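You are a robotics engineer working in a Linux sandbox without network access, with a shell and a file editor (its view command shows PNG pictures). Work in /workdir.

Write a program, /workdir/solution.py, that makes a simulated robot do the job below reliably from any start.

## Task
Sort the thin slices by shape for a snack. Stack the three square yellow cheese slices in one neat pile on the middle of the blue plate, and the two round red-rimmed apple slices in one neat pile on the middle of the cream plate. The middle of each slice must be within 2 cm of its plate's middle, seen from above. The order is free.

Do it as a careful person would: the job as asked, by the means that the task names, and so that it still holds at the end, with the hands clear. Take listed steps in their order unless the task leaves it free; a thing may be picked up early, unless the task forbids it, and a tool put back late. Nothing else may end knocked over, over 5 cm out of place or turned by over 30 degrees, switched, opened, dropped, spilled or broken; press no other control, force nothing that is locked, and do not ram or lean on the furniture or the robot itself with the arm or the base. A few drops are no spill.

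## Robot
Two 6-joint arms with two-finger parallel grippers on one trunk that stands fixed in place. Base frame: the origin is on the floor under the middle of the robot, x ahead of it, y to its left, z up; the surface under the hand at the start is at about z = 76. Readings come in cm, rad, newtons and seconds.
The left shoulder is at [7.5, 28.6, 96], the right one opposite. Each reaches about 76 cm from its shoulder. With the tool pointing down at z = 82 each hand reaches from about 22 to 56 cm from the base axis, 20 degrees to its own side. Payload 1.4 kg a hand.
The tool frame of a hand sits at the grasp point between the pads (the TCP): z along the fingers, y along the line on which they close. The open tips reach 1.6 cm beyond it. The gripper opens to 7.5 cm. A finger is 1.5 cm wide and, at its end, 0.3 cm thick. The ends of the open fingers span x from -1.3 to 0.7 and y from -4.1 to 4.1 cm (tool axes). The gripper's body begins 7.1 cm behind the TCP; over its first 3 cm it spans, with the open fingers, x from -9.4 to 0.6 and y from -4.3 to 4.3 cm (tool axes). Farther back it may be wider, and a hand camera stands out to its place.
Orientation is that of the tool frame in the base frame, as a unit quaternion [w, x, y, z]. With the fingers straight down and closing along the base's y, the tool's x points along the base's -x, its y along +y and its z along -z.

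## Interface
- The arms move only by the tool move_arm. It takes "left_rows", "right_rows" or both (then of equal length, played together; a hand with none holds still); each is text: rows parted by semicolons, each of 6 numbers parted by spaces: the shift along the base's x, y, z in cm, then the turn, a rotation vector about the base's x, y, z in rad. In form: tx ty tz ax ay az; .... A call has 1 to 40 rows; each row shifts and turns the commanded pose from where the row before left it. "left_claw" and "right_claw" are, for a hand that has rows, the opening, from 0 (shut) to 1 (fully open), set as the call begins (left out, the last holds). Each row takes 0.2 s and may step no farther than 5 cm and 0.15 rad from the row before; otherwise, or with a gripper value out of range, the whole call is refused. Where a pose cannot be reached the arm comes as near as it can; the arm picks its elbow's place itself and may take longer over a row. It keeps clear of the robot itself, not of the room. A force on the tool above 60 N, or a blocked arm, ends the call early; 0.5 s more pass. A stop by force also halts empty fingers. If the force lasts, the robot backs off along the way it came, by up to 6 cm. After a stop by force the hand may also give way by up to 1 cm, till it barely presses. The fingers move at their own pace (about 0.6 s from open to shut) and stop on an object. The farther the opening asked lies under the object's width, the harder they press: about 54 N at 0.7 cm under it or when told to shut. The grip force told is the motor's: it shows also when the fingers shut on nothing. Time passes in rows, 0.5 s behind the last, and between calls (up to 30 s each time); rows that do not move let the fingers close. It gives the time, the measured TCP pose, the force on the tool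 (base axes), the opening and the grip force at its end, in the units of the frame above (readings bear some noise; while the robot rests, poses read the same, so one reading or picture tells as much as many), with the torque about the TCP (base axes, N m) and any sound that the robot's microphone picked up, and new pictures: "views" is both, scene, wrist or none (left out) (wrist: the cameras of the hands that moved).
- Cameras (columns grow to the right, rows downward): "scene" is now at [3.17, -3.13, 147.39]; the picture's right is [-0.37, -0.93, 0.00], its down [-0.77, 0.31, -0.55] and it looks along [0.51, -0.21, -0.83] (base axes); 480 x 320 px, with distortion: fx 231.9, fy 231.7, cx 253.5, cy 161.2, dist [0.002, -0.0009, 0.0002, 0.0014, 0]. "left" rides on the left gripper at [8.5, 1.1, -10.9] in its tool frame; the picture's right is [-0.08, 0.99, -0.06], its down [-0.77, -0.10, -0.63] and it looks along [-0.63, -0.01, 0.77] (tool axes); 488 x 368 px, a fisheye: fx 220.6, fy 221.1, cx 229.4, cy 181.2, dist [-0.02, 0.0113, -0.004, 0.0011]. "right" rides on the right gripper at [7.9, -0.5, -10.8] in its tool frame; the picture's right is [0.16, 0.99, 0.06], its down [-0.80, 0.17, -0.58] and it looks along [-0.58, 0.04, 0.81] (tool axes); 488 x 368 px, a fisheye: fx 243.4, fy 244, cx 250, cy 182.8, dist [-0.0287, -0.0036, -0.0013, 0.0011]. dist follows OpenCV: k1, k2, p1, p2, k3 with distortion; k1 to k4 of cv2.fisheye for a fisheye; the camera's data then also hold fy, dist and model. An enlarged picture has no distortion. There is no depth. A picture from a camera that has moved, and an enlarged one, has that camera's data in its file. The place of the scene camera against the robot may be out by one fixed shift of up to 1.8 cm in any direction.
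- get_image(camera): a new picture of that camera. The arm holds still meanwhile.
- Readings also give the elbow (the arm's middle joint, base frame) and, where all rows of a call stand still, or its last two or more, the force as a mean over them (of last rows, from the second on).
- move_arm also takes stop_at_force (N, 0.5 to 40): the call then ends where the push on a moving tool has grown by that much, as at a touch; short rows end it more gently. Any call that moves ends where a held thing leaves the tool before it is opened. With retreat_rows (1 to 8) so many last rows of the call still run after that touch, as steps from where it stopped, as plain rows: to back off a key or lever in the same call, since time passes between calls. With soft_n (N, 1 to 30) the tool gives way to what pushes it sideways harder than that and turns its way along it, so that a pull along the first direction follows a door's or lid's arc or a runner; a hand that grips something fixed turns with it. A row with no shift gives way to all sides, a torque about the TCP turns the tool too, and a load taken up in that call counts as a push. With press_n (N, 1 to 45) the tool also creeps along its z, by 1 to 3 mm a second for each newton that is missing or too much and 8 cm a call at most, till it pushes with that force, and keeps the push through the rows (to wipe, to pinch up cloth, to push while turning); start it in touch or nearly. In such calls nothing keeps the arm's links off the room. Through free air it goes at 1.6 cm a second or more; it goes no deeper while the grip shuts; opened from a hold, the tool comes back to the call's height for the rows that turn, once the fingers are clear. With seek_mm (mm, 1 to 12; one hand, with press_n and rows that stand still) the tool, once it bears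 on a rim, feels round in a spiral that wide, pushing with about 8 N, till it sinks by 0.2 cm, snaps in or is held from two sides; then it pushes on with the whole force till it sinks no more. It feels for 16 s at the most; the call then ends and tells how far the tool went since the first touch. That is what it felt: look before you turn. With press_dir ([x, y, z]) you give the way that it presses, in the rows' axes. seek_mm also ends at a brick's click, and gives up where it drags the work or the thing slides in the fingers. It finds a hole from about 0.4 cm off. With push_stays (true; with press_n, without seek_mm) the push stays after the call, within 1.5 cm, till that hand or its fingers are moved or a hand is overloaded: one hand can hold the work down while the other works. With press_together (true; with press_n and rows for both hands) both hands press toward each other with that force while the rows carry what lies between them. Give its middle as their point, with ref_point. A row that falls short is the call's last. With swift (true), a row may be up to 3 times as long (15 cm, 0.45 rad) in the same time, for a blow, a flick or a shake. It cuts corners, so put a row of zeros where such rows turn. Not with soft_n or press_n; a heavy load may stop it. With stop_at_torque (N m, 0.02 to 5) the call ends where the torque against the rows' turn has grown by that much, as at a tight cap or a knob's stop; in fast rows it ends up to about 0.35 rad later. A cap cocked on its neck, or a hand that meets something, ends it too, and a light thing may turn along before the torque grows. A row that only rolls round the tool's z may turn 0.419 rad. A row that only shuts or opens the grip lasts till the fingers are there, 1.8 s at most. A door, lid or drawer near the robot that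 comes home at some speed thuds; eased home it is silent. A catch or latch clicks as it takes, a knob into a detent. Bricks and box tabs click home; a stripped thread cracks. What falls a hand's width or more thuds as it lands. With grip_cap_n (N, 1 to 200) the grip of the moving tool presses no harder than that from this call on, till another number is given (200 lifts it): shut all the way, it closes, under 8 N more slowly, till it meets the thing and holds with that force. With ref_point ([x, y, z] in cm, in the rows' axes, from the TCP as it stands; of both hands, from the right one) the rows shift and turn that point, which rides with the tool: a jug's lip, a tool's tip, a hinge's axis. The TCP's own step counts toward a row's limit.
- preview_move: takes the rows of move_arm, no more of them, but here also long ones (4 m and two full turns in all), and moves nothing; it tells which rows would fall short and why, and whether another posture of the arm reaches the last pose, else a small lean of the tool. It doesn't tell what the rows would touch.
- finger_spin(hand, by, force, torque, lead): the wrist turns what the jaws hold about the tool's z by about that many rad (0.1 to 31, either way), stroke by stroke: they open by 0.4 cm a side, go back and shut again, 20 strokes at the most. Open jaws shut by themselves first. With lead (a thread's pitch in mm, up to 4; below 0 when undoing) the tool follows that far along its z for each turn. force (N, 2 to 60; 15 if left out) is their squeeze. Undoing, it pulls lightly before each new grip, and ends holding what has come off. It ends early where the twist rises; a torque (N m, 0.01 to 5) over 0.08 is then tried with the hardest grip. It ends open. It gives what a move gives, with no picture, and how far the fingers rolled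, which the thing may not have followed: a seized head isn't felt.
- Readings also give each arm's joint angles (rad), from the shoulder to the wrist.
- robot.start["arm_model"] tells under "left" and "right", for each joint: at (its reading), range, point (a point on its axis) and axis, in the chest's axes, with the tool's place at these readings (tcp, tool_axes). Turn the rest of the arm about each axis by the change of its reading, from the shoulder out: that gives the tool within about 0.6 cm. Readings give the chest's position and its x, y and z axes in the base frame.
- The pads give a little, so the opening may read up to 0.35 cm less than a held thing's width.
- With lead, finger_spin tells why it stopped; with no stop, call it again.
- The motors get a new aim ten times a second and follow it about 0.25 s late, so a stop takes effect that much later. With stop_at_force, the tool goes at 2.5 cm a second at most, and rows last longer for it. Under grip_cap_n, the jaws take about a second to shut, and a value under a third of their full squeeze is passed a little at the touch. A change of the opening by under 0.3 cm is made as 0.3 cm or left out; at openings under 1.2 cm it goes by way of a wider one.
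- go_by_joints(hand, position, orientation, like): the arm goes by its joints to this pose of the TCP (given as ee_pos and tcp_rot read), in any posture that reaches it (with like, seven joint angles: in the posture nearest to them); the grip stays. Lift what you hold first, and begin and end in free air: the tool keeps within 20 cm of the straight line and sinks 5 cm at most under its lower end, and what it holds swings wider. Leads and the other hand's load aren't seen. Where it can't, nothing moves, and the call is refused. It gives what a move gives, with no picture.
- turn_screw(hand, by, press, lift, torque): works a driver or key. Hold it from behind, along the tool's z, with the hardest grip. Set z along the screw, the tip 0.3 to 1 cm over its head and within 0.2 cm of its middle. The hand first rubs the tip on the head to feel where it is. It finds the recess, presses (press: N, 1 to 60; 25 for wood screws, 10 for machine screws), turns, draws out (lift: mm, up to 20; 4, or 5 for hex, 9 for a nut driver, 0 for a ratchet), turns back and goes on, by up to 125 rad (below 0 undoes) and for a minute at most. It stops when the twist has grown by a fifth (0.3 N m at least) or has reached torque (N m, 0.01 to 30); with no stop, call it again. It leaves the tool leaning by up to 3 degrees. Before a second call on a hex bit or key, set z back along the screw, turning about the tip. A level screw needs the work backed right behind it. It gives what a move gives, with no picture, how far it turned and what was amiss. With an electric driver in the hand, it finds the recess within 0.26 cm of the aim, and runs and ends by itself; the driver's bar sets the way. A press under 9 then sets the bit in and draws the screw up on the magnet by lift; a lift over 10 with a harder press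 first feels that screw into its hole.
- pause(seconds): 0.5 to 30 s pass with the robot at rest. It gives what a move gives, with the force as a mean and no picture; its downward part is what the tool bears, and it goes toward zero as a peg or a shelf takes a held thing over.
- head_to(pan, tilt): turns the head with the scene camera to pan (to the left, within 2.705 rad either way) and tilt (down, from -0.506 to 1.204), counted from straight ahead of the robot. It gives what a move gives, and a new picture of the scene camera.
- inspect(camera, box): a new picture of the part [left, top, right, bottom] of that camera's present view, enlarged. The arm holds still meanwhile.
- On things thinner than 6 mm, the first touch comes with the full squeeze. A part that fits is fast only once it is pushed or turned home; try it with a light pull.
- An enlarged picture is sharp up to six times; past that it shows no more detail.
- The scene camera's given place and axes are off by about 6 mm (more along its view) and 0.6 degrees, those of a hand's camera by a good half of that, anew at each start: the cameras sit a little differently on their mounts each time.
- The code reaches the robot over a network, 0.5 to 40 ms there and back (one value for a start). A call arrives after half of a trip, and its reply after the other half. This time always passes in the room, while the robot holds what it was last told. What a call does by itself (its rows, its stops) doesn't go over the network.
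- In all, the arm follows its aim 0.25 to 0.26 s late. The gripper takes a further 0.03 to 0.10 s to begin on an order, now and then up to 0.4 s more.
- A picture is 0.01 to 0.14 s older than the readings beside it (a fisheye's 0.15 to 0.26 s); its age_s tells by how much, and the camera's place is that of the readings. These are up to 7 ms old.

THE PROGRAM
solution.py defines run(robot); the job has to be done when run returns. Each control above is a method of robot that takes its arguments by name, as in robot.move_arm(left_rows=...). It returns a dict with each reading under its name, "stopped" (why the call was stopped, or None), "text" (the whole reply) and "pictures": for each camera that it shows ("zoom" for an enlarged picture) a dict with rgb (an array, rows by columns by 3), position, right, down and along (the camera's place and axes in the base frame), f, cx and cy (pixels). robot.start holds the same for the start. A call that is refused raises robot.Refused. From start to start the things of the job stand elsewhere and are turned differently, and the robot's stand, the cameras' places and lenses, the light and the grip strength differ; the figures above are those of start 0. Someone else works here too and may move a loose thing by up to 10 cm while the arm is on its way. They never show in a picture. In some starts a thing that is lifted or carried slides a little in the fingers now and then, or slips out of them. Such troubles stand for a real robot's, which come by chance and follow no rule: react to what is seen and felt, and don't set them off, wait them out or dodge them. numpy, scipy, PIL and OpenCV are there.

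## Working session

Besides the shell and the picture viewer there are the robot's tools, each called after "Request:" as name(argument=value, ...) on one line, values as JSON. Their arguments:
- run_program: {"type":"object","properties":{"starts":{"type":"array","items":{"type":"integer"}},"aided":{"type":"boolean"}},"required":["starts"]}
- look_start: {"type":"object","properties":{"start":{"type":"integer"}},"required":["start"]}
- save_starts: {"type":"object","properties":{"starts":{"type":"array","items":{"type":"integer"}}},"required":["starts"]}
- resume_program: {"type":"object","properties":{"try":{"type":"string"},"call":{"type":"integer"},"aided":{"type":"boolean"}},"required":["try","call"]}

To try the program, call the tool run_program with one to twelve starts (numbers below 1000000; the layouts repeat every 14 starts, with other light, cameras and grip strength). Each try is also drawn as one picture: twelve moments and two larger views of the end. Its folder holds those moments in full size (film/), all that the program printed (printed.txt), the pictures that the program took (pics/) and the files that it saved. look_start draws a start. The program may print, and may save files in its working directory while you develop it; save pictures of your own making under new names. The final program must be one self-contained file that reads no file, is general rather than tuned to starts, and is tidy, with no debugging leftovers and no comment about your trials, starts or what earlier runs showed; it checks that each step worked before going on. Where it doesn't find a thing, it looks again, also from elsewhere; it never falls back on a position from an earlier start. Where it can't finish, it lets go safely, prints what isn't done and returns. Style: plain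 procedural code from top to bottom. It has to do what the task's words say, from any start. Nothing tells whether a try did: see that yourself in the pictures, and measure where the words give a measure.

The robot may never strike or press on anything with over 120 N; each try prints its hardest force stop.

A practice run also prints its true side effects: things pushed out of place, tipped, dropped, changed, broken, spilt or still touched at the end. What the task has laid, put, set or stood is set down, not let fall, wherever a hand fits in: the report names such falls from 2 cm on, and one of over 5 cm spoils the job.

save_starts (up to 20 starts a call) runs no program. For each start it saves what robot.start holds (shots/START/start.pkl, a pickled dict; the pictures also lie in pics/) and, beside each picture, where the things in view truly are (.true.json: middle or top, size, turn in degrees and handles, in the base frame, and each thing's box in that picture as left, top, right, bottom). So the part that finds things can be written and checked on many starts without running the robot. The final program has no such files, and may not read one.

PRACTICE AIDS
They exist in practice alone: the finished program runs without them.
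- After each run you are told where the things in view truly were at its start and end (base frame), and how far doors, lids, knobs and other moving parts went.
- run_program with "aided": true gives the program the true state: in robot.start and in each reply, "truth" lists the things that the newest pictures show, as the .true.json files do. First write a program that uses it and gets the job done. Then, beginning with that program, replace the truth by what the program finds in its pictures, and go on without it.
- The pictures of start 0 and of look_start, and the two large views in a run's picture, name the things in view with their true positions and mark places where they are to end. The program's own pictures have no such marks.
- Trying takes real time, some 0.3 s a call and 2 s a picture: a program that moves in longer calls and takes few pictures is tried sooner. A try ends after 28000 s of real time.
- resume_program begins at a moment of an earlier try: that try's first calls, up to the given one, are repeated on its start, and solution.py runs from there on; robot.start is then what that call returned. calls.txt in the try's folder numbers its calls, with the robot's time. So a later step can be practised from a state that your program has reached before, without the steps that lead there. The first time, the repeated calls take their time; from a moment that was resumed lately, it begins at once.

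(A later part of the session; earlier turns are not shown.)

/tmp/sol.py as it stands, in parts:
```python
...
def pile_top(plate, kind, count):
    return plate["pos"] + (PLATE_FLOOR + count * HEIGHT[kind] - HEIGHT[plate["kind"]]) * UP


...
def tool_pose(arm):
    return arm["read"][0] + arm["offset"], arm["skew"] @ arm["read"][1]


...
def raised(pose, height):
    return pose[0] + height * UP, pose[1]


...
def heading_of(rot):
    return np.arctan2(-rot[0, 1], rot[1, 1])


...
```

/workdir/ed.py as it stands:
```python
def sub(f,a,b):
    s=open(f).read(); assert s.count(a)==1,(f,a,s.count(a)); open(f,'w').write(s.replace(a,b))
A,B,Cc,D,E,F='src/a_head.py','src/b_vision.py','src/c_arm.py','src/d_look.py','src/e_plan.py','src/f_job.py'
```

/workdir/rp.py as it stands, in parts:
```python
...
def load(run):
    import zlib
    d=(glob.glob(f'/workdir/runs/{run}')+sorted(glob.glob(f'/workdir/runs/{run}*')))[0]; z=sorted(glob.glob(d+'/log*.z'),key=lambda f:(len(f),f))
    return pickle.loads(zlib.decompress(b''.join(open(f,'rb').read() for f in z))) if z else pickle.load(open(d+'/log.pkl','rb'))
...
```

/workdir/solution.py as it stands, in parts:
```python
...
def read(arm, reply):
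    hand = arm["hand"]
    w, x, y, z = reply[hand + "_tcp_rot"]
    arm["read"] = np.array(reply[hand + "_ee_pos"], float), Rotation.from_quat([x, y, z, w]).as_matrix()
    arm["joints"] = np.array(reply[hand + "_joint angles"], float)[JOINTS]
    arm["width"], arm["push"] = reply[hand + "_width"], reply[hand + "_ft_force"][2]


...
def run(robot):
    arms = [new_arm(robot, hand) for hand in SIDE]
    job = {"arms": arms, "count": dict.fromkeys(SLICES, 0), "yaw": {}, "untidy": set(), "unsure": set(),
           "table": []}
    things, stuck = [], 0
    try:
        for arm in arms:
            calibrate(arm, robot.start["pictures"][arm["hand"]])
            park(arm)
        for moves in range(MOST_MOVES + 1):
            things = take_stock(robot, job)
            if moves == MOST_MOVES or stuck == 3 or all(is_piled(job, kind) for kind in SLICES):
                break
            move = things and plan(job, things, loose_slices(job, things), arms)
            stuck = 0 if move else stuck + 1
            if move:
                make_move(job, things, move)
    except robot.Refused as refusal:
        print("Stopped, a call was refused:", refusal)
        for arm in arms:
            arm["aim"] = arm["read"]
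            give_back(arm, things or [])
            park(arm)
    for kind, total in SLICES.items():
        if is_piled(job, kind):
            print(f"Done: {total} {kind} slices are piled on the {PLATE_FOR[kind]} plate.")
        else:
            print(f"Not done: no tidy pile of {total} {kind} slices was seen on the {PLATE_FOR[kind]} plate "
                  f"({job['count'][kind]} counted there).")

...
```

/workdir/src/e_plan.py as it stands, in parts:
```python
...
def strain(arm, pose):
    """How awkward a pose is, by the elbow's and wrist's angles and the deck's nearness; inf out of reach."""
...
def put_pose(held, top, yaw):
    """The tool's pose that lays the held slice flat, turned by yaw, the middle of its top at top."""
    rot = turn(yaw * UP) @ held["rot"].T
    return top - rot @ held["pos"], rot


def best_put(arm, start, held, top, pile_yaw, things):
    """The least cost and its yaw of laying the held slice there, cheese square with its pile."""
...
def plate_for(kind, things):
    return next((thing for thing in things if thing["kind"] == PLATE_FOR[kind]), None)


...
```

```bash
cd /workdir && cat > /tmp/bp.py <<'EOF'
import sys; sys.path.insert(0,'/workdir')
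from rp import *
LOG,LK=load('024_start26')
for L in LK:
    if L['n'] in(304,309):
        arm,things=L['after'],L['out']
        print([(t['kind'],t['pos'].round(1),t['fresh']) for t in things])
        top=pile_top(plate_for('cheese',things),'cheese',3)
        for th in (things,[]): print(best_put(arm,tool_pose(arm),arm['held'],top,np.radians(59.4),th))
        print('now',strain(arm,tool_pose(arm)), arm['joints'])
        for st in range(24):
            p=put_pose(arm['held'],top,np.radians(59.4+15*st))
            if abs(heading_of(p[1]))<1.2: print(round(np.degrees(heading_of(p[1]))),strain(arm,p),strain(arm,raised(p,3.5)))
EOF
python3 /tmp/bp.py
```

```text
[('cheese', array([50.8,  2.9,  2.2]), True), ('cream', array([ 55.2, -20.6,   1.8]), False), ('blue', array([57.3,  2.4,  1.8]), False), ('apple', array([ 55.7, -21. ,   2.2]), False), ('cheese', array([55.8,  1.8,  2.2]), False), ('cheese', array([ 54.9, -20.6,   2.2]), False)]
(np.float64(1.3175890971065862), np.float64(1.0367255756846316))
(np.float64(1.3175890971065862), np.float64(1.0367255756846316))
now 1.2723442062093588 [0.93 0.66 1.76 0.5  1.98 1.17]
-31 0.9085311839919584 1.2360163709556018
-16 0.9537401715669852 1.3213286874124077
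-1 1.2835649204615158 2.020651006916412
14 3.0405360149321545 inf
29 inf inf
44 inf inf
59 inf inf
-61 1.7551840018427607 inf
-46 1.0634806668228989 1.5360657723582665
[('blue', array([58.3,  2.2,  1.8]), True), ('cream', array([ 57.1, -19.9,   1.8]), True), ('apple', array([ 56.4, -20.7,   2.2]), True), ('cheese', array([55.8,  1.8,  2.2]), False), ('cheese', array([ 54.9, -20.6,   2.2]), False)]
(inf, 0.0)
(inf, 0.0)
now 1.0266759882536296 [ 0.48  1.07  0.84  0.73  1.52 -0.03]
-31 1.7612418545724065 inf
-16 1.922474582924247 inf
-1 inf inf
14 inf inf
29 inf inf
44 inf inf
59 inf inf
-61 inf inf
-46 2.450187695568541 inf
```

```bash
cd /workdir && cat > /tmp/e5.py <<'EOF'
from ed import *
sub(F,'''    except robot.Refused as refusal:
        print("Stopped, a call was refused:", refusal)
''','''    except (robot.Refused, ValueError) as trouble:
        print("Stopped early:", trouble)
''')
EOF
PYTHONPATH=. python3 /tmp/e5.py; cat src/*.py > solution.py; python3 -c "import solution"; awk 'length>120{print FILENAME": "FNR}' solution.py; wc -l solution.py; cp -r src old/src_v7
python3 - <<'EOF'
import ast,re
s=open('/workdir/solution.py').read(); t=ast.parse(s)
names=[n.name for n in t.body if isinstance(n,ast.FunctionDef)]+[x.id for n in t.body if isinstance(n,ast.Assign) for x in n.targets if isinstance(x,ast.Name)]
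print('unused',[n for n in names if len(re.findall(r'\b'+n+r'\b',s))<2])
for f in t.body:
    if isinstance(f,ast.FunctionDef):
        st={n.id for n in ast.walk(f) if isinstance(n,ast.Name) and isinstance(n.ctx,ast.Store)}|{a.arg for a in f.args.args}
        ld={n.id for n in ast.walk(f) if isinstance(n,ast.Name) and isinstance(n.ctx,ast.Load)}
        if st-ld-{'_'}: print(f.name,'unused locals',st-ld-{'_'})
        if st&set(names): print(f.name,'shadows',st&set(names))
EOF
```

```text
1247 solution.py
unused ['run']
plan shadows {'put'}
```

Request:
run_program(starts=[140,141,142,143,144,145,146,147,148,149,150,151])

```text
start 140: the program ran to its end; ended at 345 s after 221 calls; force stops 0; side effects: none; picture: runs/025_start140/film.png
truly, at the start (base frame, cm): raclette cheese slice middle [34.4, 11.4, 76.4], turned 109.0 degrees; side plate middle [49.6, 6.2, 77.1], turned -176.0 degrees; raclette cheese slice middle [33.8, -5.4, 76.4], turned 169.0 degrees; raclette cheese slice middle [34.3, -24.7, 76.4], turned 157.0 degrees; apple slice middle [25.6, -3.1, 76.4], turned -177.0 degrees; side plate middle [50.5, -18.6, 77.1], turned 178.0 degrees; apple slice middle [34.0, -16.2, 76.4], turned 165.0 degrees
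truly, at the end (base frame, cm): raclette cheese slice middle [49.7, 6.3, 77.7], turned 166.0 degrees; side plate middle [49.6, 6.2, 77.1], turned -176.0 degrees; raclette cheese slice middle [49.6, 6.2, 76.9], turned 166.0 degrees; raclette cheese slice middle [49.6, 6.3, 78.5], turned 165.0 degrees; apple slice middle [50.5, -18.7, 76.9], turned 152.0 degrees; side plate middle [50.5, -18.6, 77.1], turned 178.0 degrees; apple slice middle [50.5, -18.8, 77.8], turned 166.0 degrees
Done: 3 cheese slices are piled on the blue plate.
Done: 2 apple slices are piled on the cream plate.

start 141: the program ran to its end; ended at 352 s after 226 calls; force stops 0; side effects: none; picture: runs/025_start141/film.png
truly, at the start (base frame, cm): raclette cheese slice middle [31.2, 24.8, 75.6], turned 97.0 degrees; side plate middle [47.0, 13.0, 76.3], turned -93.0 degrees; raclette cheese slice middle [23.9, 4.4, 75.6], turned -7.0 degrees; raclette cheese slice middle [33.0, -22.1, 75.6], turned 63.0 degrees; apple slice middle [24.1, 17.1, 75.7], turned -180.0 degrees; side plate middle [50.6, -9.9, 76.3], turned -164.0 degrees; apple slice middle [29.3, -4.3, 75.7], turned 151.0 degrees
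truly, at the end (base frame, cm): raclette cheese slice middle [46.9, 13.0, 76.1], turned 92.0 degrees; side plate middle [47.0, 13.0, 76.3], turned -93.0 degrees; raclette cheese slice middle [46.7, 13.2, 76.9], turned -88.0 degrees; raclette cheese slice middle [46.9, 13.0, 77.7], turned 90.0 degrees; apple slice middle [50.7, -9.8, 77.1], turned 136.0 degrees; side plate middle [50.6, -9.9, 76.3], turned -164.0 degrees; apple slice middle [50.4, -10.2, 76.2], turned 121.0 degrees
Done: 3 cheese slices are piled on the blue plate.
Done: 2 apple slices are piled on the cream plate.

start 142: the program ran to its end; ended at 333 s after 216 calls; force stops 0; side effects: none; picture: runs/025_start142/film.png
truly, at the start (base frame, cm): raclette cheese slice middle [31.8, 19.8, 76.0], turned 163.0 degrees; side plate middle [50.9, 5.3, 76.7], turned 165.0 degrees; raclette cheese slice middle [24.9, 0.9, 76.0], turned -108.0 degrees; raclette cheese slice middle [32.6, -25.7, 76.0], turned 46.0 degrees; apple slice middle [33.4, 7.1, 76.0], turned -167.0 degrees; side plate middle [50.3, -16.2, 76.7], turned 91.0 degrees; apple slice middle [30.8, -14.5, 76.0], turned 130.0 degrees
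truly, at the end (base frame, cm): raclette cheese slice middle [50.8, 5.4, 76.5], turned 151.0 degrees; side plate middle [50.9, 5.3, 76.7], turned 165.0 degrees; raclette cheese slice middle [50.8, 5.4, 77.3], turned -29.0 degrees; raclette cheese slice middle [51.1, 5.3, 78.1], turned 151.0 degrees; apple slice middle [50.2, -16.4, 76.5], turned 178.0 degrees; side plate middle [50.3, -16.2, 76.7], turned 91.0 degrees; apple slice middle [50.2, -16.1, 77.4], turned 115.0 degrees
Done: 3 cheese slices are piled on the blue plate.
Done: 2 apple slices are piled on the cream plate.

start 143: the program ran to its end; ended at 409 s after 261 calls; force stops 0; side effects: none; picture: runs/025_start143/film.png
truly, at the start (base frame, cm): raclette cheese slice middle [36.1, 21.7, 76.1], turned -123.0 degrees; side plate middle [50.8, 14.9, 76.8], turned -162.0 degrees; raclette cheese slice middle [33.8, 2.5, 76.1], turned 176.0 degrees; raclette cheese slice middle [36.6, -18.2, 76.1], turned -168.0 degrees; apple slice middle [36.0, 9.7, 76.1], turned -14.0 degrees; side plate middle [50.1, -9.0, 76.8], turned -174.0 degrees; apple slice middle [31.2, -6.4, 76.1], turned -7.0 degrees
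truly, at the end (base frame, cm): raclette cheese slice middle [51.1, 14.8, 76.6], turned -120.0 degrees; side plate middle [50.8, 14.9, 76.8], turned -162.0 degrees; raclette cheese slice middle [50.7, 14.9, 77.4], turned -119.0 degrees; raclette cheese slice middle [50.9, 15.0, 78.2], turned -118.0 degrees; apple slice middle [50.2, -9.2, 77.5], turned -14.0 degrees; side plate middle [50.1, -9.0, 76.8], turned -174.0 degrees; apple slice middle [50.1, -9.0, 76.6], turned -22.0 degrees
Done: 3 cheese slices are piled on the blue plate.
Done: 2 apple slices are piled on the cream plate.

start 144: the program ran to its end; ended at 342 s after 213 calls; force stops 0; side effects: none; picture: runs/025_start144/film.png
truly, at the start (base frame, cm): raclette cheese slice middle [29.9, 30.4, 76.4], turned 14.0 degrees; side plate middle [54.4, 19.8, 77.1], turned 76.0 degrees; raclette cheese slice middle [29.3, 5.0, 76.4], turned 136.0 degrees; raclette cheese slice middle [39.2, -16.2, 76.4], turned -12.0 degrees; apple slice middle [25.5, 14.7, 76.5], turned 58.0 degrees; side plate middle [53.1, -4.7, 77.1], turned -163.0 degrees; apple slice middle [33.4, -5.8, 76.5], turned -85.0 degrees
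truly, at the end (base frame, cm): raclette cheese slice middle [54.5, 19.5, 77.7], turned -33.0 degrees; side plate middle [54.4, 19.8, 77.1], turned 76.0 degrees; raclette cheese slice middle [54.5, 19.9, 76.9], turned 147.0 degrees; raclette cheese slice middle [54.3, 19.9, 78.5], turned -32.0 degrees; apple slice middle [53.3, -4.9, 77.9], turned -2.0 degrees; side plate middle [53.1, -4.7, 77.1], turned -163.0 degrees; apple slice middle [53.3, -4.6, 77.0], turned -115.0 degrees
Done: 3 cheese slices are piled on the blue plate.
Done: 2 apple slices are piled on the cream plate.

start 145: the program ran to its end; ended at 461 s after 373 calls; force stops 0; side effects: none; picture: runs/025_start145/film.png
truly, at the start (base frame, cm): raclette cheese slice middle [34.3, 17.4, 76.0], turned 119.0 degrees; side plate middle [55.1, 16.3, 76.7], turned -79.0 degrees; raclette cheese slice middle [28.9, 3.1, 76.0], turned -24.0 degrees; raclette cheese slice middle [33.4, -16.9, 76.0], turned -41.0 degrees; apple slice middle [24.7, 13.7, 76.0], turned -66.0 degrees; side plate middle [51.2, -8.2, 76.7], turned -175.0 degrees; apple slice middle [30.6, -5.6, 76.0], turned -102.0 degrees
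truly, at the end (base frame, cm): raclette cheese slice middle [55.2, 16.3, 78.1], turned 151.0 degrees; side plate middle [55.1, 16.3, 76.7], turned -79.0 degrees; raclette cheese slice middle [55.3, 16.3, 77.3], turned -28.0 degrees; raclette cheese slice middle [55.1, 16.3, 76.5], turned -28.0 degrees; apple slice middle [51.1, -8.3, 77.4], turned -66.0 degrees; side plate middle [51.2, -8.2, 76.7], turned -175.0 degrees; apple slice middle [51.3, -8.4, 76.5], turned -118.0 degrees
Done: 3 cheese slices are piled on the blue plate.
Done: 2 apple slices are piled on the cream plate.

start 146: the program ran to its end; ended at 467 s after 335 calls; force stops 0; side effects: none; picture: runs/025_start146/film.png
truly, at the start (base frame, cm): raclette cheese slice middle [30.8, 14.5, 77.3], turned -178.0 degrees; side plate middle [48.3, 9.3, 78.0], turned 161.0 degrees; raclette cheese slice middle [20.1, -8.1, 77.3], turned -5.0 degrees; raclette cheese slice middle [35.8, -24.7, 77.3], turned 59.0 degrees; apple slice middle [27.5, 4.4, 77.4], turned 174.0 degrees; side plate middle [50.0, -14.4, 78.0], turned -179.0 degrees; apple slice middle [27.7, -14.6, 77.4], turned 165.0 degrees
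truly, at the end (base frame, cm): raclette cheese slice middle [48.7, 9.3, 77.8], turned 179.0 degrees; side plate middle [48.3, 9.3, 78.0], turned 161.0 degrees; raclette cheese slice middle [48.7, 9.3, 79.4], turned -1.0 degrees; raclette cheese slice middle [48.3, 9.5, 78.6], turned 0.0 degrees; apple slice middle [50.0, -14.3, 78.8], turned 98.0 degrees; side plate middle [50.0, -14.4, 78.0], turned -179.0 degrees; apple slice middle [50.0, -14.2, 77.9], turned 153.0 degrees
Done: 3 cheese slices are piled on the blue plate.
Done: 2 apple slices are piled on the cream plate.

start 147: the program ran to its end; ended at 364 s after 228 calls; force stops 0; side effects: none; picture: runs/025_start147/film.png
truly, at the start (base frame, cm): raclette cheese slice middle [36.1, 32.5, 76.7], turned -20.0 degrees; side plate middle [58.9, 17.2, 77.4], turned -167.0 degrees; raclette cheese slice middle [27.6, 4.9, 76.7], turned -178.0 degrees; raclette cheese slice middle [35.8, -12.1, 76.7], turned 174.0 degrees; apple slice middle [26.4, 23.2, 76.7], turned 21.0 degrees; side plate middle [52.3, -6.0, 77.4], turned 164.0 degrees; apple slice middle [28.4, -3.7, 76.7], turned -38.0 degrees
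truly, at the end (base frame, cm): raclette cheese slice middle [59.1, 17.0, 78.8], turned -107.0 degrees; side plate middle [58.9, 17.2, 77.4], turned -167.0 degrees; raclette cheese slice middle [58.5, 17.1, 78.0], turned -106.0 degrees; raclette cheese slice middle [59.0, 17.0, 77.2], turned -106.0 degrees; apple slice middle [52.4, -6.0, 78.1], turned -4.0 degrees; side plate middle [52.3, -6.0, 77.4], turned 164.0 degrees; apple slice middle [52.4, -5.8, 77.2], turned -84.0 degrees
Done: 3 cheese slices are piled on the blue plate.
Done: 2 apple slices are piled on the cream plate.

start 148: the program ran to its end; ended at 351 s after 221 calls; force stops 0; side effects: none; picture: runs/025_start148/film.png
truly, at the start (base frame, cm): raclette cheese slice middle [34.6, 21.2, 76.2], turned -169.0 degrees; side plate middle [49.9, 13.8, 76.9], turned -65.0 degrees; raclette cheese slice middle [30.5, 2.5, 76.2], turned -7.0 degrees; raclette cheese slice middle [35.3, -13.2, 76.2], turned -1.0 degrees; apple slice middle [27.1, 11.8, 76.3], turned 112.0 degrees; side plate middle [52.8, -10.0, 76.9], turned -180.0 degrees; apple slice middle [25.5, -10.8, 76.3], turned -147.0 degrees
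truly, at the end (base frame, cm): raclette cheese slice middle [49.8, 13.6, 76.7], turned 180.0 degrees; side plate middle [49.9, 13.8, 76.9], turned -65.0 degrees; raclette cheese slice middle [50.4, 13.9, 77.5], turned -1.0 degrees; raclette cheese slice middle [50.3, 14.1, 78.3], turned -3.0 degrees; apple slice middle [53.0, -10.2, 76.8], turned 52.0 degrees; side plate middle [52.8, -10.0, 76.9], turned -180.0 degrees; apple slice middle [52.7, -10.2, 77.7], turned -176.0 degrees
Done: 3 cheese slices are piled on the blue plate.
Done: 2 apple slices are piled on the cream plate.

start 149: the program ran to its end; ended at 437 s after 272 calls; force stops 0; side effects: none; picture: runs/025_start149/film.png
truly, at the start (base frame, cm): raclette cheese slice middle [33.6, 26.8, 76.7], turned 168.0 degrees; side plate middle [53.4, 17.8, 77.4], turned 107.0 degrees; raclette cheese slice middle [24.5, 3.6, 76.7], turned -174.0 degrees; raclette cheese slice middle [40.4, -21.4, 76.7], turned 51.0 degrees; apple slice middle [28.7, 16.0, 76.7], turned -97.0 degrees; side plate middle [53.3, -3.2, 77.4], turned -174.0 degrees; apple slice middle [33.4, -1.5, 76.7], turned -103.0 degrees
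truly, at the end (base frame, cm): raclette cheese slice middle [53.5, 17.6, 77.2], turned 167.0 degrees; side plate middle [53.4, 17.8, 77.4], turned 107.0 degrees; raclette cheese slice middle [53.5, 16.7, 78.0], turned 164.0 degrees; raclette cheese slice middle [53.2, 17.8, 78.8], turned 74.0 degrees; apple slice middle [53.5, -3.3, 78.1], turned -134.0 degrees; side plate middle [53.3, -3.2, 77.4], turned -174.0 degrees; apple slice middle [53.3, -3.5, 77.2], turned -121.0 degrees
Done: 3 cheese slices are piled on the blue plate.
Done: 2 apple slices are piled on the cream plate.

start 150: the program ran to its end; ended at 410 s after 261 calls; force stops 0; side effects: none; picture: runs/025_start150/film.png
truly, at the start (base frame, cm): raclette cheese slice middle [32.6, 15.5, 77.3], turned 110.0 degrees; side plate middle [54.7, 7.6, 78.0], turned 59.0 degrees; raclette cheese slice middle [32.5, -2.1, 77.3], turned 156.0 degrees; raclette cheese slice middle [30.2, -16.8, 77.3], turned 97.0 degrees; apple slice middle [28.8, 7.3, 77.4], turned -40.0 degrees; side plate middle [45.4, -15.6, 78.0], turned 175.0 degrees; apple slice middle [22.9, -10.6, 77.4], turned -107.0 degrees
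truly, at the end (base frame, cm): raclette cheese slice middle [54.7, 7.6, 78.6], turned 151.0 degrees; side plate middle [54.7, 7.6, 78.0], turned 59.0 degrees; raclette cheese slice middle [54.6, 7.5, 77.8], turned 151.0 degrees; raclette cheese slice middle [54.2, 7.7, 79.4], turned 152.0 degrees; apple slice middle [45.3, -15.6, 77.9], turned -55.0 degrees; side plate middle [45.4, -15.6, 78.0], turned 175.0 degrees; apple slice middle [45.4, -15.9, 78.8], turned -63.0 degrees
Done: 3 cheese slices are piled on the blue plate.
Done: 2 apple slices are piled on the cream plate.

start 151: the program ran to its end; ended at 440 s after 282 calls; force stops 0; side effects: none; picture: runs/025_start151/film.png
truly, at the start (base frame, cm): raclette cheese slice middle [42.3, 21.7, 76.9], turned 153.0 degrees; side plate middle [57.5, 12.2, 77.6], turned 179.0 degrees; raclette cheese slice middle [34.1, 7.6, 76.9], turned 61.0 degrees; raclette cheese slice middle [39.9, -17.7, 76.9], turned -96.0 degrees; apple slice middle [42.2, 11.5, 76.9], turned -165.0 degrees; side plate middle [54.7, -10.2, 77.6], turned 166.0 degrees; apple slice middle [40.5, -6.6, 76.9], turned -165.0 degrees
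truly, at the end (base frame, cm): raclette cheese slice middle [57.3, 12.2, 77.4], turned 164.0 degrees; side plate middle [57.5, 12.2, 77.6], turned 179.0 degrees; raclette cheese slice middle [57.5, 12.2, 78.2], turned 74.0 degrees; raclette cheese slice middle [57.4, 12.1, 79.0], turned -106.0 degrees; apple slice middle [55.4, -19.9, 78.3], turned -179.0 degrees; side plate middle [55.3, -20.1, 77.6], turned 167.0 degrees; apple slice middle [55.2, -20.1, 77.4], turned -165.0 degrees
Done: 3 cheese slices are piled on the blue plate.
Done: 2 apple slices are piled on the cream plate.
```

View /workdir/runs/025_start151/film.png

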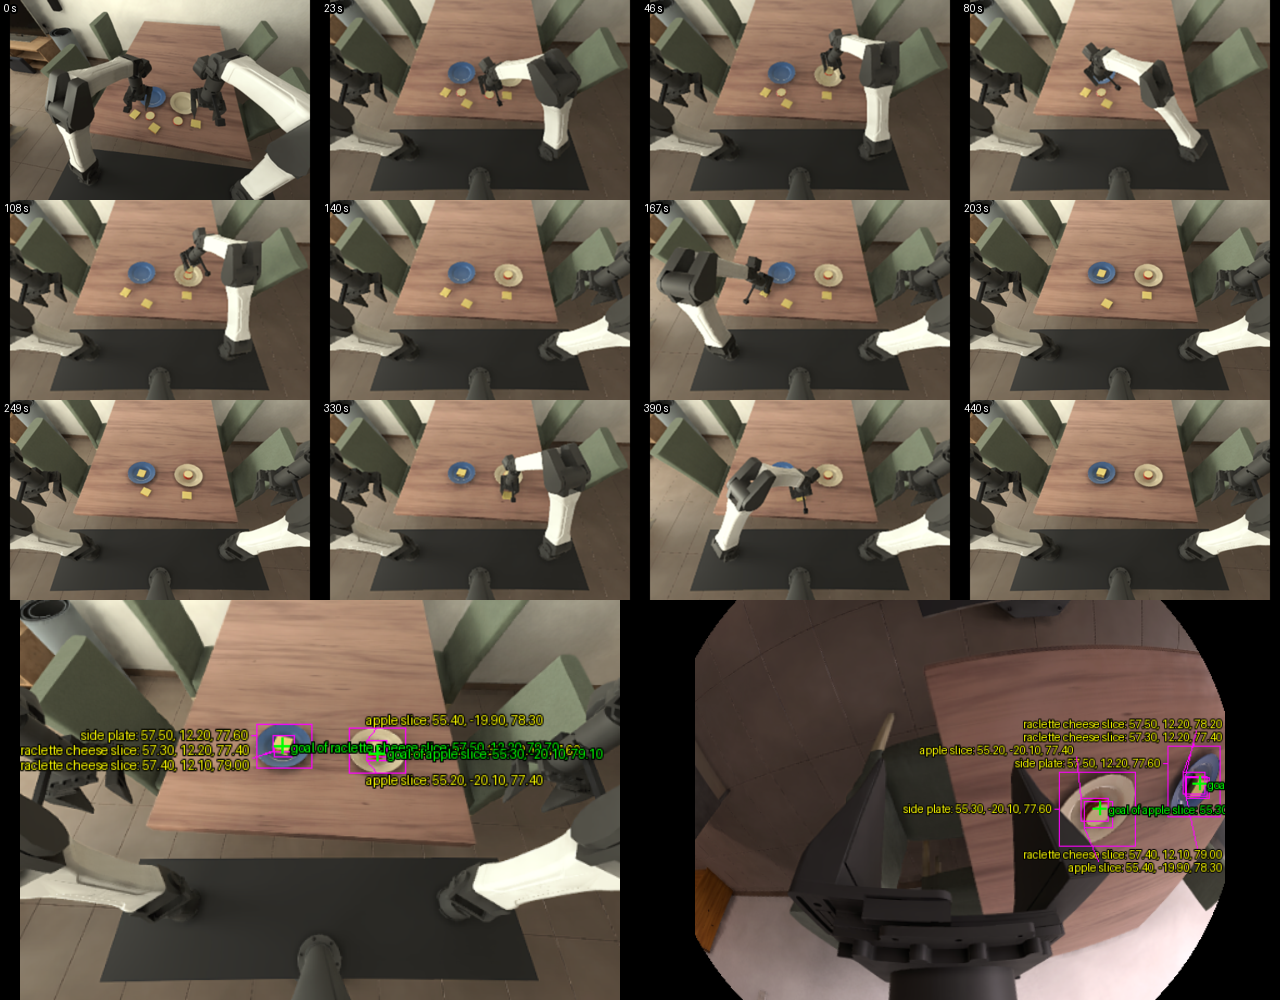

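```bash
cd /workdir && ls runs/025_start151 runs/025_start151/film; ls runs/025_start151/pics | tr '\n' ' ' | cut -c1-3000; echo; head -3 runs/025_start145/calls.txt; cut -d' ' -f4- runs/025_start145/calls.txt | sort | uniq -c; cat runs/025_start151/pics/005*.json | head -c 900
```

```text
runs/025_start151:
calls.txt
film
film.png
pics
printed.txt
solution.py

runs/025_start151/film:
00_0s.png
01_23s.png
02_46s.png
03_80s.png
04_108s.png
05_140s.png
06_167s.png
07_203s.png
08_249s.png
09_330s.png
10_390s.png
11_440s.png
000_left.json 000_left.png 000_right.json 000_right.png 000_scene.json 000_scene.png 004_scene.json 004_scene.png 005_zoom.json 005_zoom.png 009_right.json 009_right.png 015_right.json 015_right.png 020_right.json 020_right.png 026_right.json 026_right.png 032_right.json 032_right.png 037_right.json 037_right.png 047_right.json 047_right.png 053_scene.json 053_scene.png 054_zoom.json 054_zoom.png 058_right.json 058_right.png 064_right.json 064_right.png 069_right.json 069_right.png 072_right.json 072_right.png 079_right.json 079_right.png 085_right.json 085_right.png 088_right.json 088_right.png 100_right.json 100_right.png 105_scene.json 105_scene.png 106_zoom.json 106_zoom.png 109_left.json 109_left.png 115_left.json 115_left.png 121_left.json 121_left.png 124_left.json 124_left.png 130_left.json 130_left.png 136_left.json 136_left.png 146_left.json 146_left.png 151_scene.json 151_scene.png 152_zoom.json 152_zoom.png 155_left.json 155_left.png 161_left.json 161_left.png 167_left.json 167_left.png 171_left.json 171_left.png 183_scene.json 183_scene.png 184_zoom.json 184_zoom.png 187_left.json 187_left.png 193_left.json 193_left.png 196_left.json 196_left.png 200_left.json 200_left.png 203_left.json 203_left.png 209_left.json 209_left.png 213_left.json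 213_left.png 222_left.json 222_left.png 228_scene.json 228_scene.png 229_zoom.json 229_zoom.png 232_right.json 232_right.png 236_right.json 236_right.png 240_right.json 240_right.png 244_right.json 244_right.png 249_right.json 249_right.png 254_right.json 254_right.png 266_right.json 266_right.png 271_scene.json 271_scene.png 272_zoom.json 272_zoom.png 275_left.json 275_left.png 280_left.json 280_left.png 286_left.json 286_left.png 289_left.json 289_left.png 294_left.json 294_left.png 298_left.json 298_left.png 305_left.json 305_left.png 317_left.json 317_left.png 320_scene.json 320_scene.png 321_zoom.json 321_zoom.png 

1 4.2 s move_arm
2 8.4 s move_arm
3 9.7 s head_to
      9 head_to
      9 inspect
    246 move_arm
    109 preview_move
{"position": [2.79, 0.0, 146.48], "right": [0.0007, -1.0, 0.0], "down": [-0.8915, -0.0006, -0.4531], "along": [0.4531, 0.0003, -0.8915], "f": 459.0, "cx": 238.9, "cy": 159.8, "age_s": 0.055}
```

```bash
cd /workdir && cat > sh.py <<'EOF'
import sys,glob,cv2,numpy as np,os
# sh.py run lo hi cols [zoom|hand|all]
ims=[]
for a in sys.argv[2:]:
    run,lo,hi,what=a.split(':')
    for f in sorted(glob.glob(f'runs/{run}/pics/*.png')):
        n,c=os.path.basename(f)[:-4].split('_')
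        if not int(lo)<=int(n)<=int(hi) or c=='scene' or (what=='zoom' and c!='zoom') or (what=='hand' and c=='zoom'): continue
        im=cv2.imread(f); im=np.clip(im*(215/np.percentile(im,99)),0,255).astype(np.uint8)
        im=cv2.resize(im[20:290,60:420] if c!='zoom' else im[0:240,80:400],(320,240),interpolation=cv2.INTER_AREA)
        cv2.putText(im,run[-3:]+' '+n+c[0],(4,18),0,.55,(255,255,255),2); ims.append(im)
c=int(sys.argv[1]); ims+=[ims[0]*0]*(-len(ims)%c)
cv2.imwrite('o.png',np.vstack([np.hstack(ims[i:i+c]) for i in range(0,len(ims),c)]))
EOF
python3 sh.py 5 025_start151:5:54:all 025_start151:152:184:all
for s in $(seq 140 151); do echo -n "$s: "; ls runs/025_start$s/pics/*.png | sed 's/.*_//; s/\.png//' | grep -v scene | tail -n +3 | cut -c1 | tr -d '\n' | sed 's/z/ |/g'; echo " previews $(grep -c preview runs/025_start$s/calls.txt)"; done
```

```text
140:  |rr |rrrrrrr |lllllll |llllllll |rrrrrrrr |rrrrrrrrr | previews 12
141:  |rrrrrrr |lllllll |rrrrrrrr |llllllll |lllllllll | previews 10
142:  |rrrrrrr |rrrrrrr |lllllllll |lllllll |rrrrrrrrrr | previews 13
143:  |llllllll |rrrrrrrr |rrrrrrrr |lllllll |llll |llllllll | | | |r previews 13
144:  |lllllllll |rrrrrrr |rrrrrrr |lllllll |llllllll | previews 10
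145:  |rrrrrrr |r |rrrrrrrr |rrrrrrrr |ll |llllllll |llllllll |lllllll | previews 109
146:  |rr |lllllll |rrrrrrrrr |rrrrrrrrr |rrrrr |lllllll |rrrrrrr |lllllll | previews 50
147:  |rrrrrrrr |lllllllll |llllll | | | |llllllllll |rrrrrrr | previews 11
148:  |lllllll |rrrrrrr |lllllllll |lllllll |rr |rrrrrrrr | previews 12
149:  | | | |lllllll |rrrrrrr |rrrrrrr |ll |lllllll |rrrrrrrr |llllllll | | | |l previews 15
150:  |rrrrrrrr |rrrrrrr |lllllll |ll |lllllll |rrrrrrrr |lllllll | previews 14
151:  |rrrrrrr |rrrrrrrr |lllllll |llll |llllllll |rrrrrrr |llllllll | previews 14
```

View /workdir/o.png

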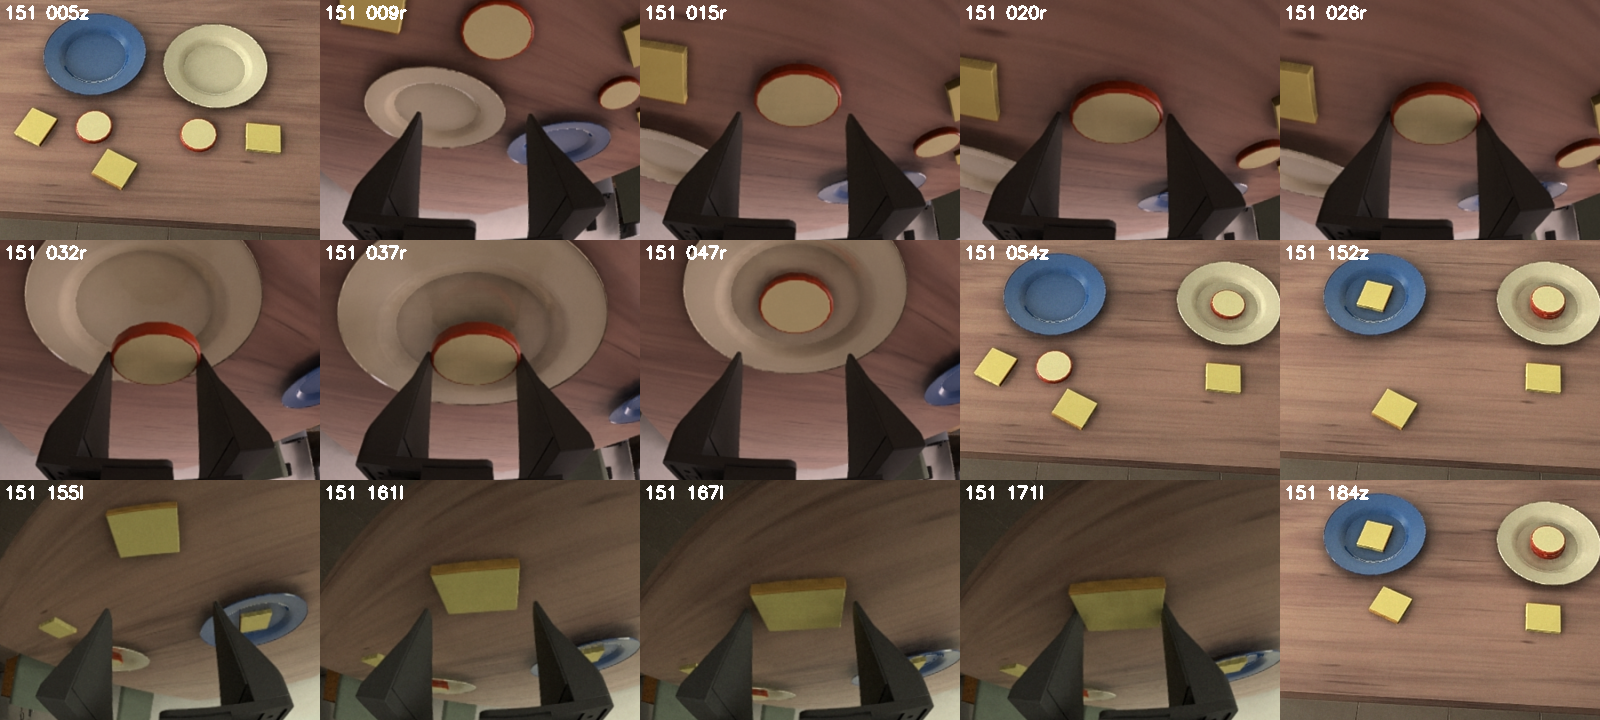

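```bash
cd /workdir && for s in 143 145 146 147 149; do echo -n "$s: "; ls runs/025_start$s/pics/*zoom.png | sed 's/.*\///; s/_zoom.png//' | tr '\n' ' '; echo; done; python3 sh.py 6 025_start149:150:400:all
```

```text
143: 005 053 110 158 203 240 287 289 291 293 
145: 005 058 100 218 264 278 334 372 410 
146: 005 024 080 135 219 254 293 336 374 
147: 005 056 117 155 157 159 161 220 263 
149: 005 007 009 011 057 108 155 169 211 257 297 299 301 303 
```

View /workdir/o.png

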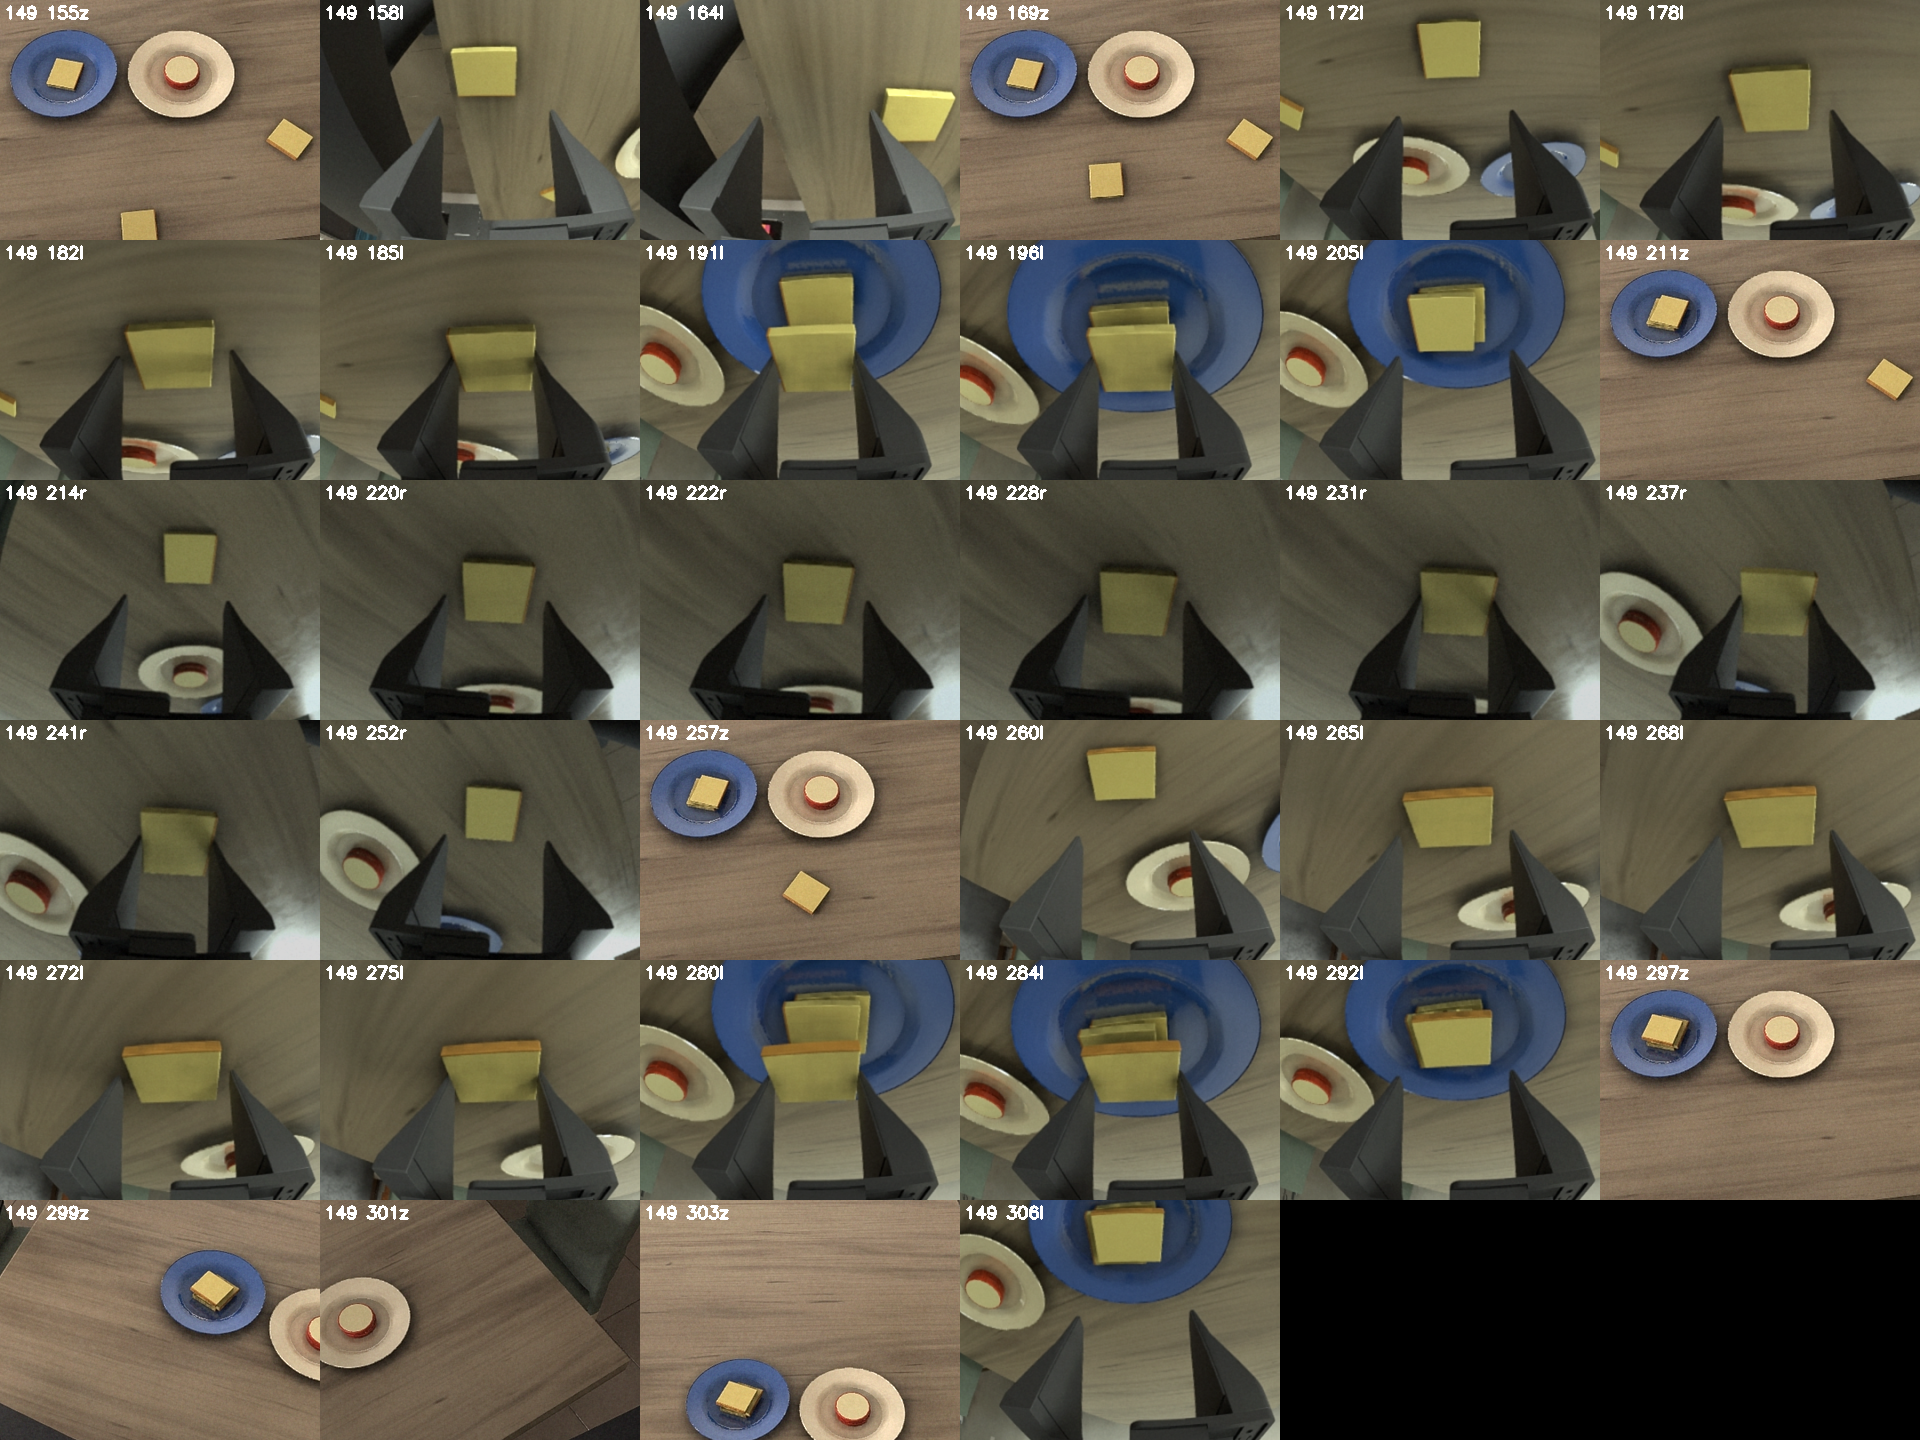

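```bash
cd /workdir && cp solution.py old/solution_025.py && cat src/*.py dev.py > solution.py
```

```text
(no output)
```

Request:
run_program(starts=[145,146,147,149], aided=true)

```text
start 145: the program ran to its end; ended at 380 s after 288 calls; force stops 0; side effects: none; picture: runs/026_start145/film.png
truly, at the start (base frame, cm): raclette cheese slice middle [34.3, 17.4, 76.0], turned 119.0 degrees; side plate middle [55.1, 16.3, 76.7], turned -79.0 degrees; raclette cheese slice middle [28.9, 3.1, 76.0], turned -24.0 degrees; raclette cheese slice middle [33.4, -16.9, 76.0], turned -41.0 degrees; apple slice middle [24.7, 13.7, 76.0], turned -66.0 degrees; side plate middle [51.2, -8.2, 76.7], turned -175.0 degrees; apple slice middle [30.6, -5.6, 76.0], turned -102.0 degrees
truly, at the end (base frame, cm): raclette cheese slice middle [55.1, 16.4, 76.5], turned 151.0 degrees; side plate middle [55.1, 16.3, 76.7], turned -79.0 degrees; raclette cheese slice middle [55.4, 16.4, 78.1], turned -29.0 degrees; raclette cheese slice middle [55.2, 16.3, 77.3], turned -29.0 degrees; apple slice middle [51.1, -8.0, 77.4], turned -156.0 degrees; side plate middle [51.2, -8.2, 76.7], turned -175.0 degrees; apple slice middle [51.3, -8.4, 76.5], turned -117.0 degrees

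start 146: the program ran to its end; ended at 550 s after 366 calls; force stops 0; side effects: none; picture: runs/026_start146/film.png
truly, at the start (base frame, cm): raclette cheese slice middle [30.8, 14.5, 77.3], turned -178.0 degrees; side plate middle [48.3, 9.3, 78.0], turned 161.0 degrees; raclette cheese slice middle [20.1, -8.1, 77.3], turned -5.0 degrees; raclette cheese slice middle [35.8, -24.7, 77.3], turned 59.0 degrees; apple slice middle [27.5, 4.4, 77.4], turned 174.0 degrees; side plate middle [50.0, -14.4, 78.0], turned -179.0 degrees; apple slice middle [27.7, -14.6, 77.4], turned 165.0 degrees
truly, at the end (base frame, cm): raclette cheese slice middle [48.2, 9.3, 77.8], turned -136.0 degrees; side plate middle [48.3, 9.3, 78.0], turned 161.0 degrees; raclette cheese slice middle [48.2, 9.5, 79.4], turned 45.0 degrees; raclette cheese slice middle [48.0, 9.2, 78.6], turned 44.0 degrees; apple slice middle [50.0, -14.4, 78.8], turned 148.0 degrees; side plate middle [50.0, -14.4, 78.0], turned -179.0 degrees; apple slice middle [49.9, -14.5, 77.9], turned 152.0 degrees

start 147: the program ran to its end; ended at 348 s after 218 calls; force stops 0; side effects: none; picture: runs/026_start147/film.png
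truly, at the start (base frame, cm): raclette cheese slice middle [36.1, 32.5, 76.7], turned -20.0 degrees; side plate middle [58.9, 17.2, 77.4], turned -167.0 degrees; raclette cheese slice middle [27.6, 4.9, 76.7], turned -178.0 degrees; raclette cheese slice middle [35.8, -12.1, 76.7], turned 174.0 degrees; apple slice middle [26.4, 23.2, 76.7], turned 21.0 degrees; side plate middle [52.3, -6.0, 77.4], turned 164.0 degrees; apple slice middle [28.4, -3.7, 76.7], turned -38.0 degrees
truly, at the end (base frame, cm): raclette cheese slice middle [58.9, 16.8, 78.8], turned -107.0 degrees; side plate middle [58.9, 17.2, 77.4], turned -167.0 degrees; raclette cheese slice middle [58.6, 17.3, 78.0], turned -106.0 degrees; raclette cheese slice middle [59.0, 17.2, 77.2], turned -106.0 degrees; apple slice middle [52.4, -5.9, 78.1], turned -8.0 degrees; side plate middle [52.3, -6.0, 77.4], turned 164.0 degrees; apple slice middle [52.6, -5.8, 77.2], turned -83.0 degrees

start 149: the program ran to its end; ended at 452 s after 293 calls; force stops 0; side effects: none; picture: runs/026_start149/film.png
truly, at the start (base frame, cm): raclette cheese slice middle [33.6, 26.8, 76.7], turned 168.0 degrees; side plate middle [53.4, 17.8, 77.4], turned 107.0 degrees; raclette cheese slice middle [24.5, 3.6, 76.7], turned -174.0 degrees; raclette cheese slice middle [40.4, -21.4, 76.7], turned 51.0 degrees; apple slice middle [28.7, 16.0, 76.7], turned -97.0 degrees; side plate middle [53.3, -3.2, 77.4], turned -174.0 degrees; apple slice middle [33.4, -1.5, 76.7], turned -103.0 degrees
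truly, at the end (base frame, cm): raclette cheese slice middle [53.5, 17.7, 77.2], turned 168.0 degrees; side plate middle [53.4, 17.8, 77.4], turned 107.0 degrees; raclette cheese slice middle [53.5, 17.7, 78.0], turned -101.0 degrees; raclette cheese slice middle [53.6, 17.6, 78.8], turned 79.0 degrees; apple slice middle [53.6, -3.4, 78.1], turned -127.0 degrees; side plate middle [53.3, -3.2, 77.4], turned -174.0 degrees; apple slice middle [53.8, -3.2, 77.2], turned -134.0 degrees
```

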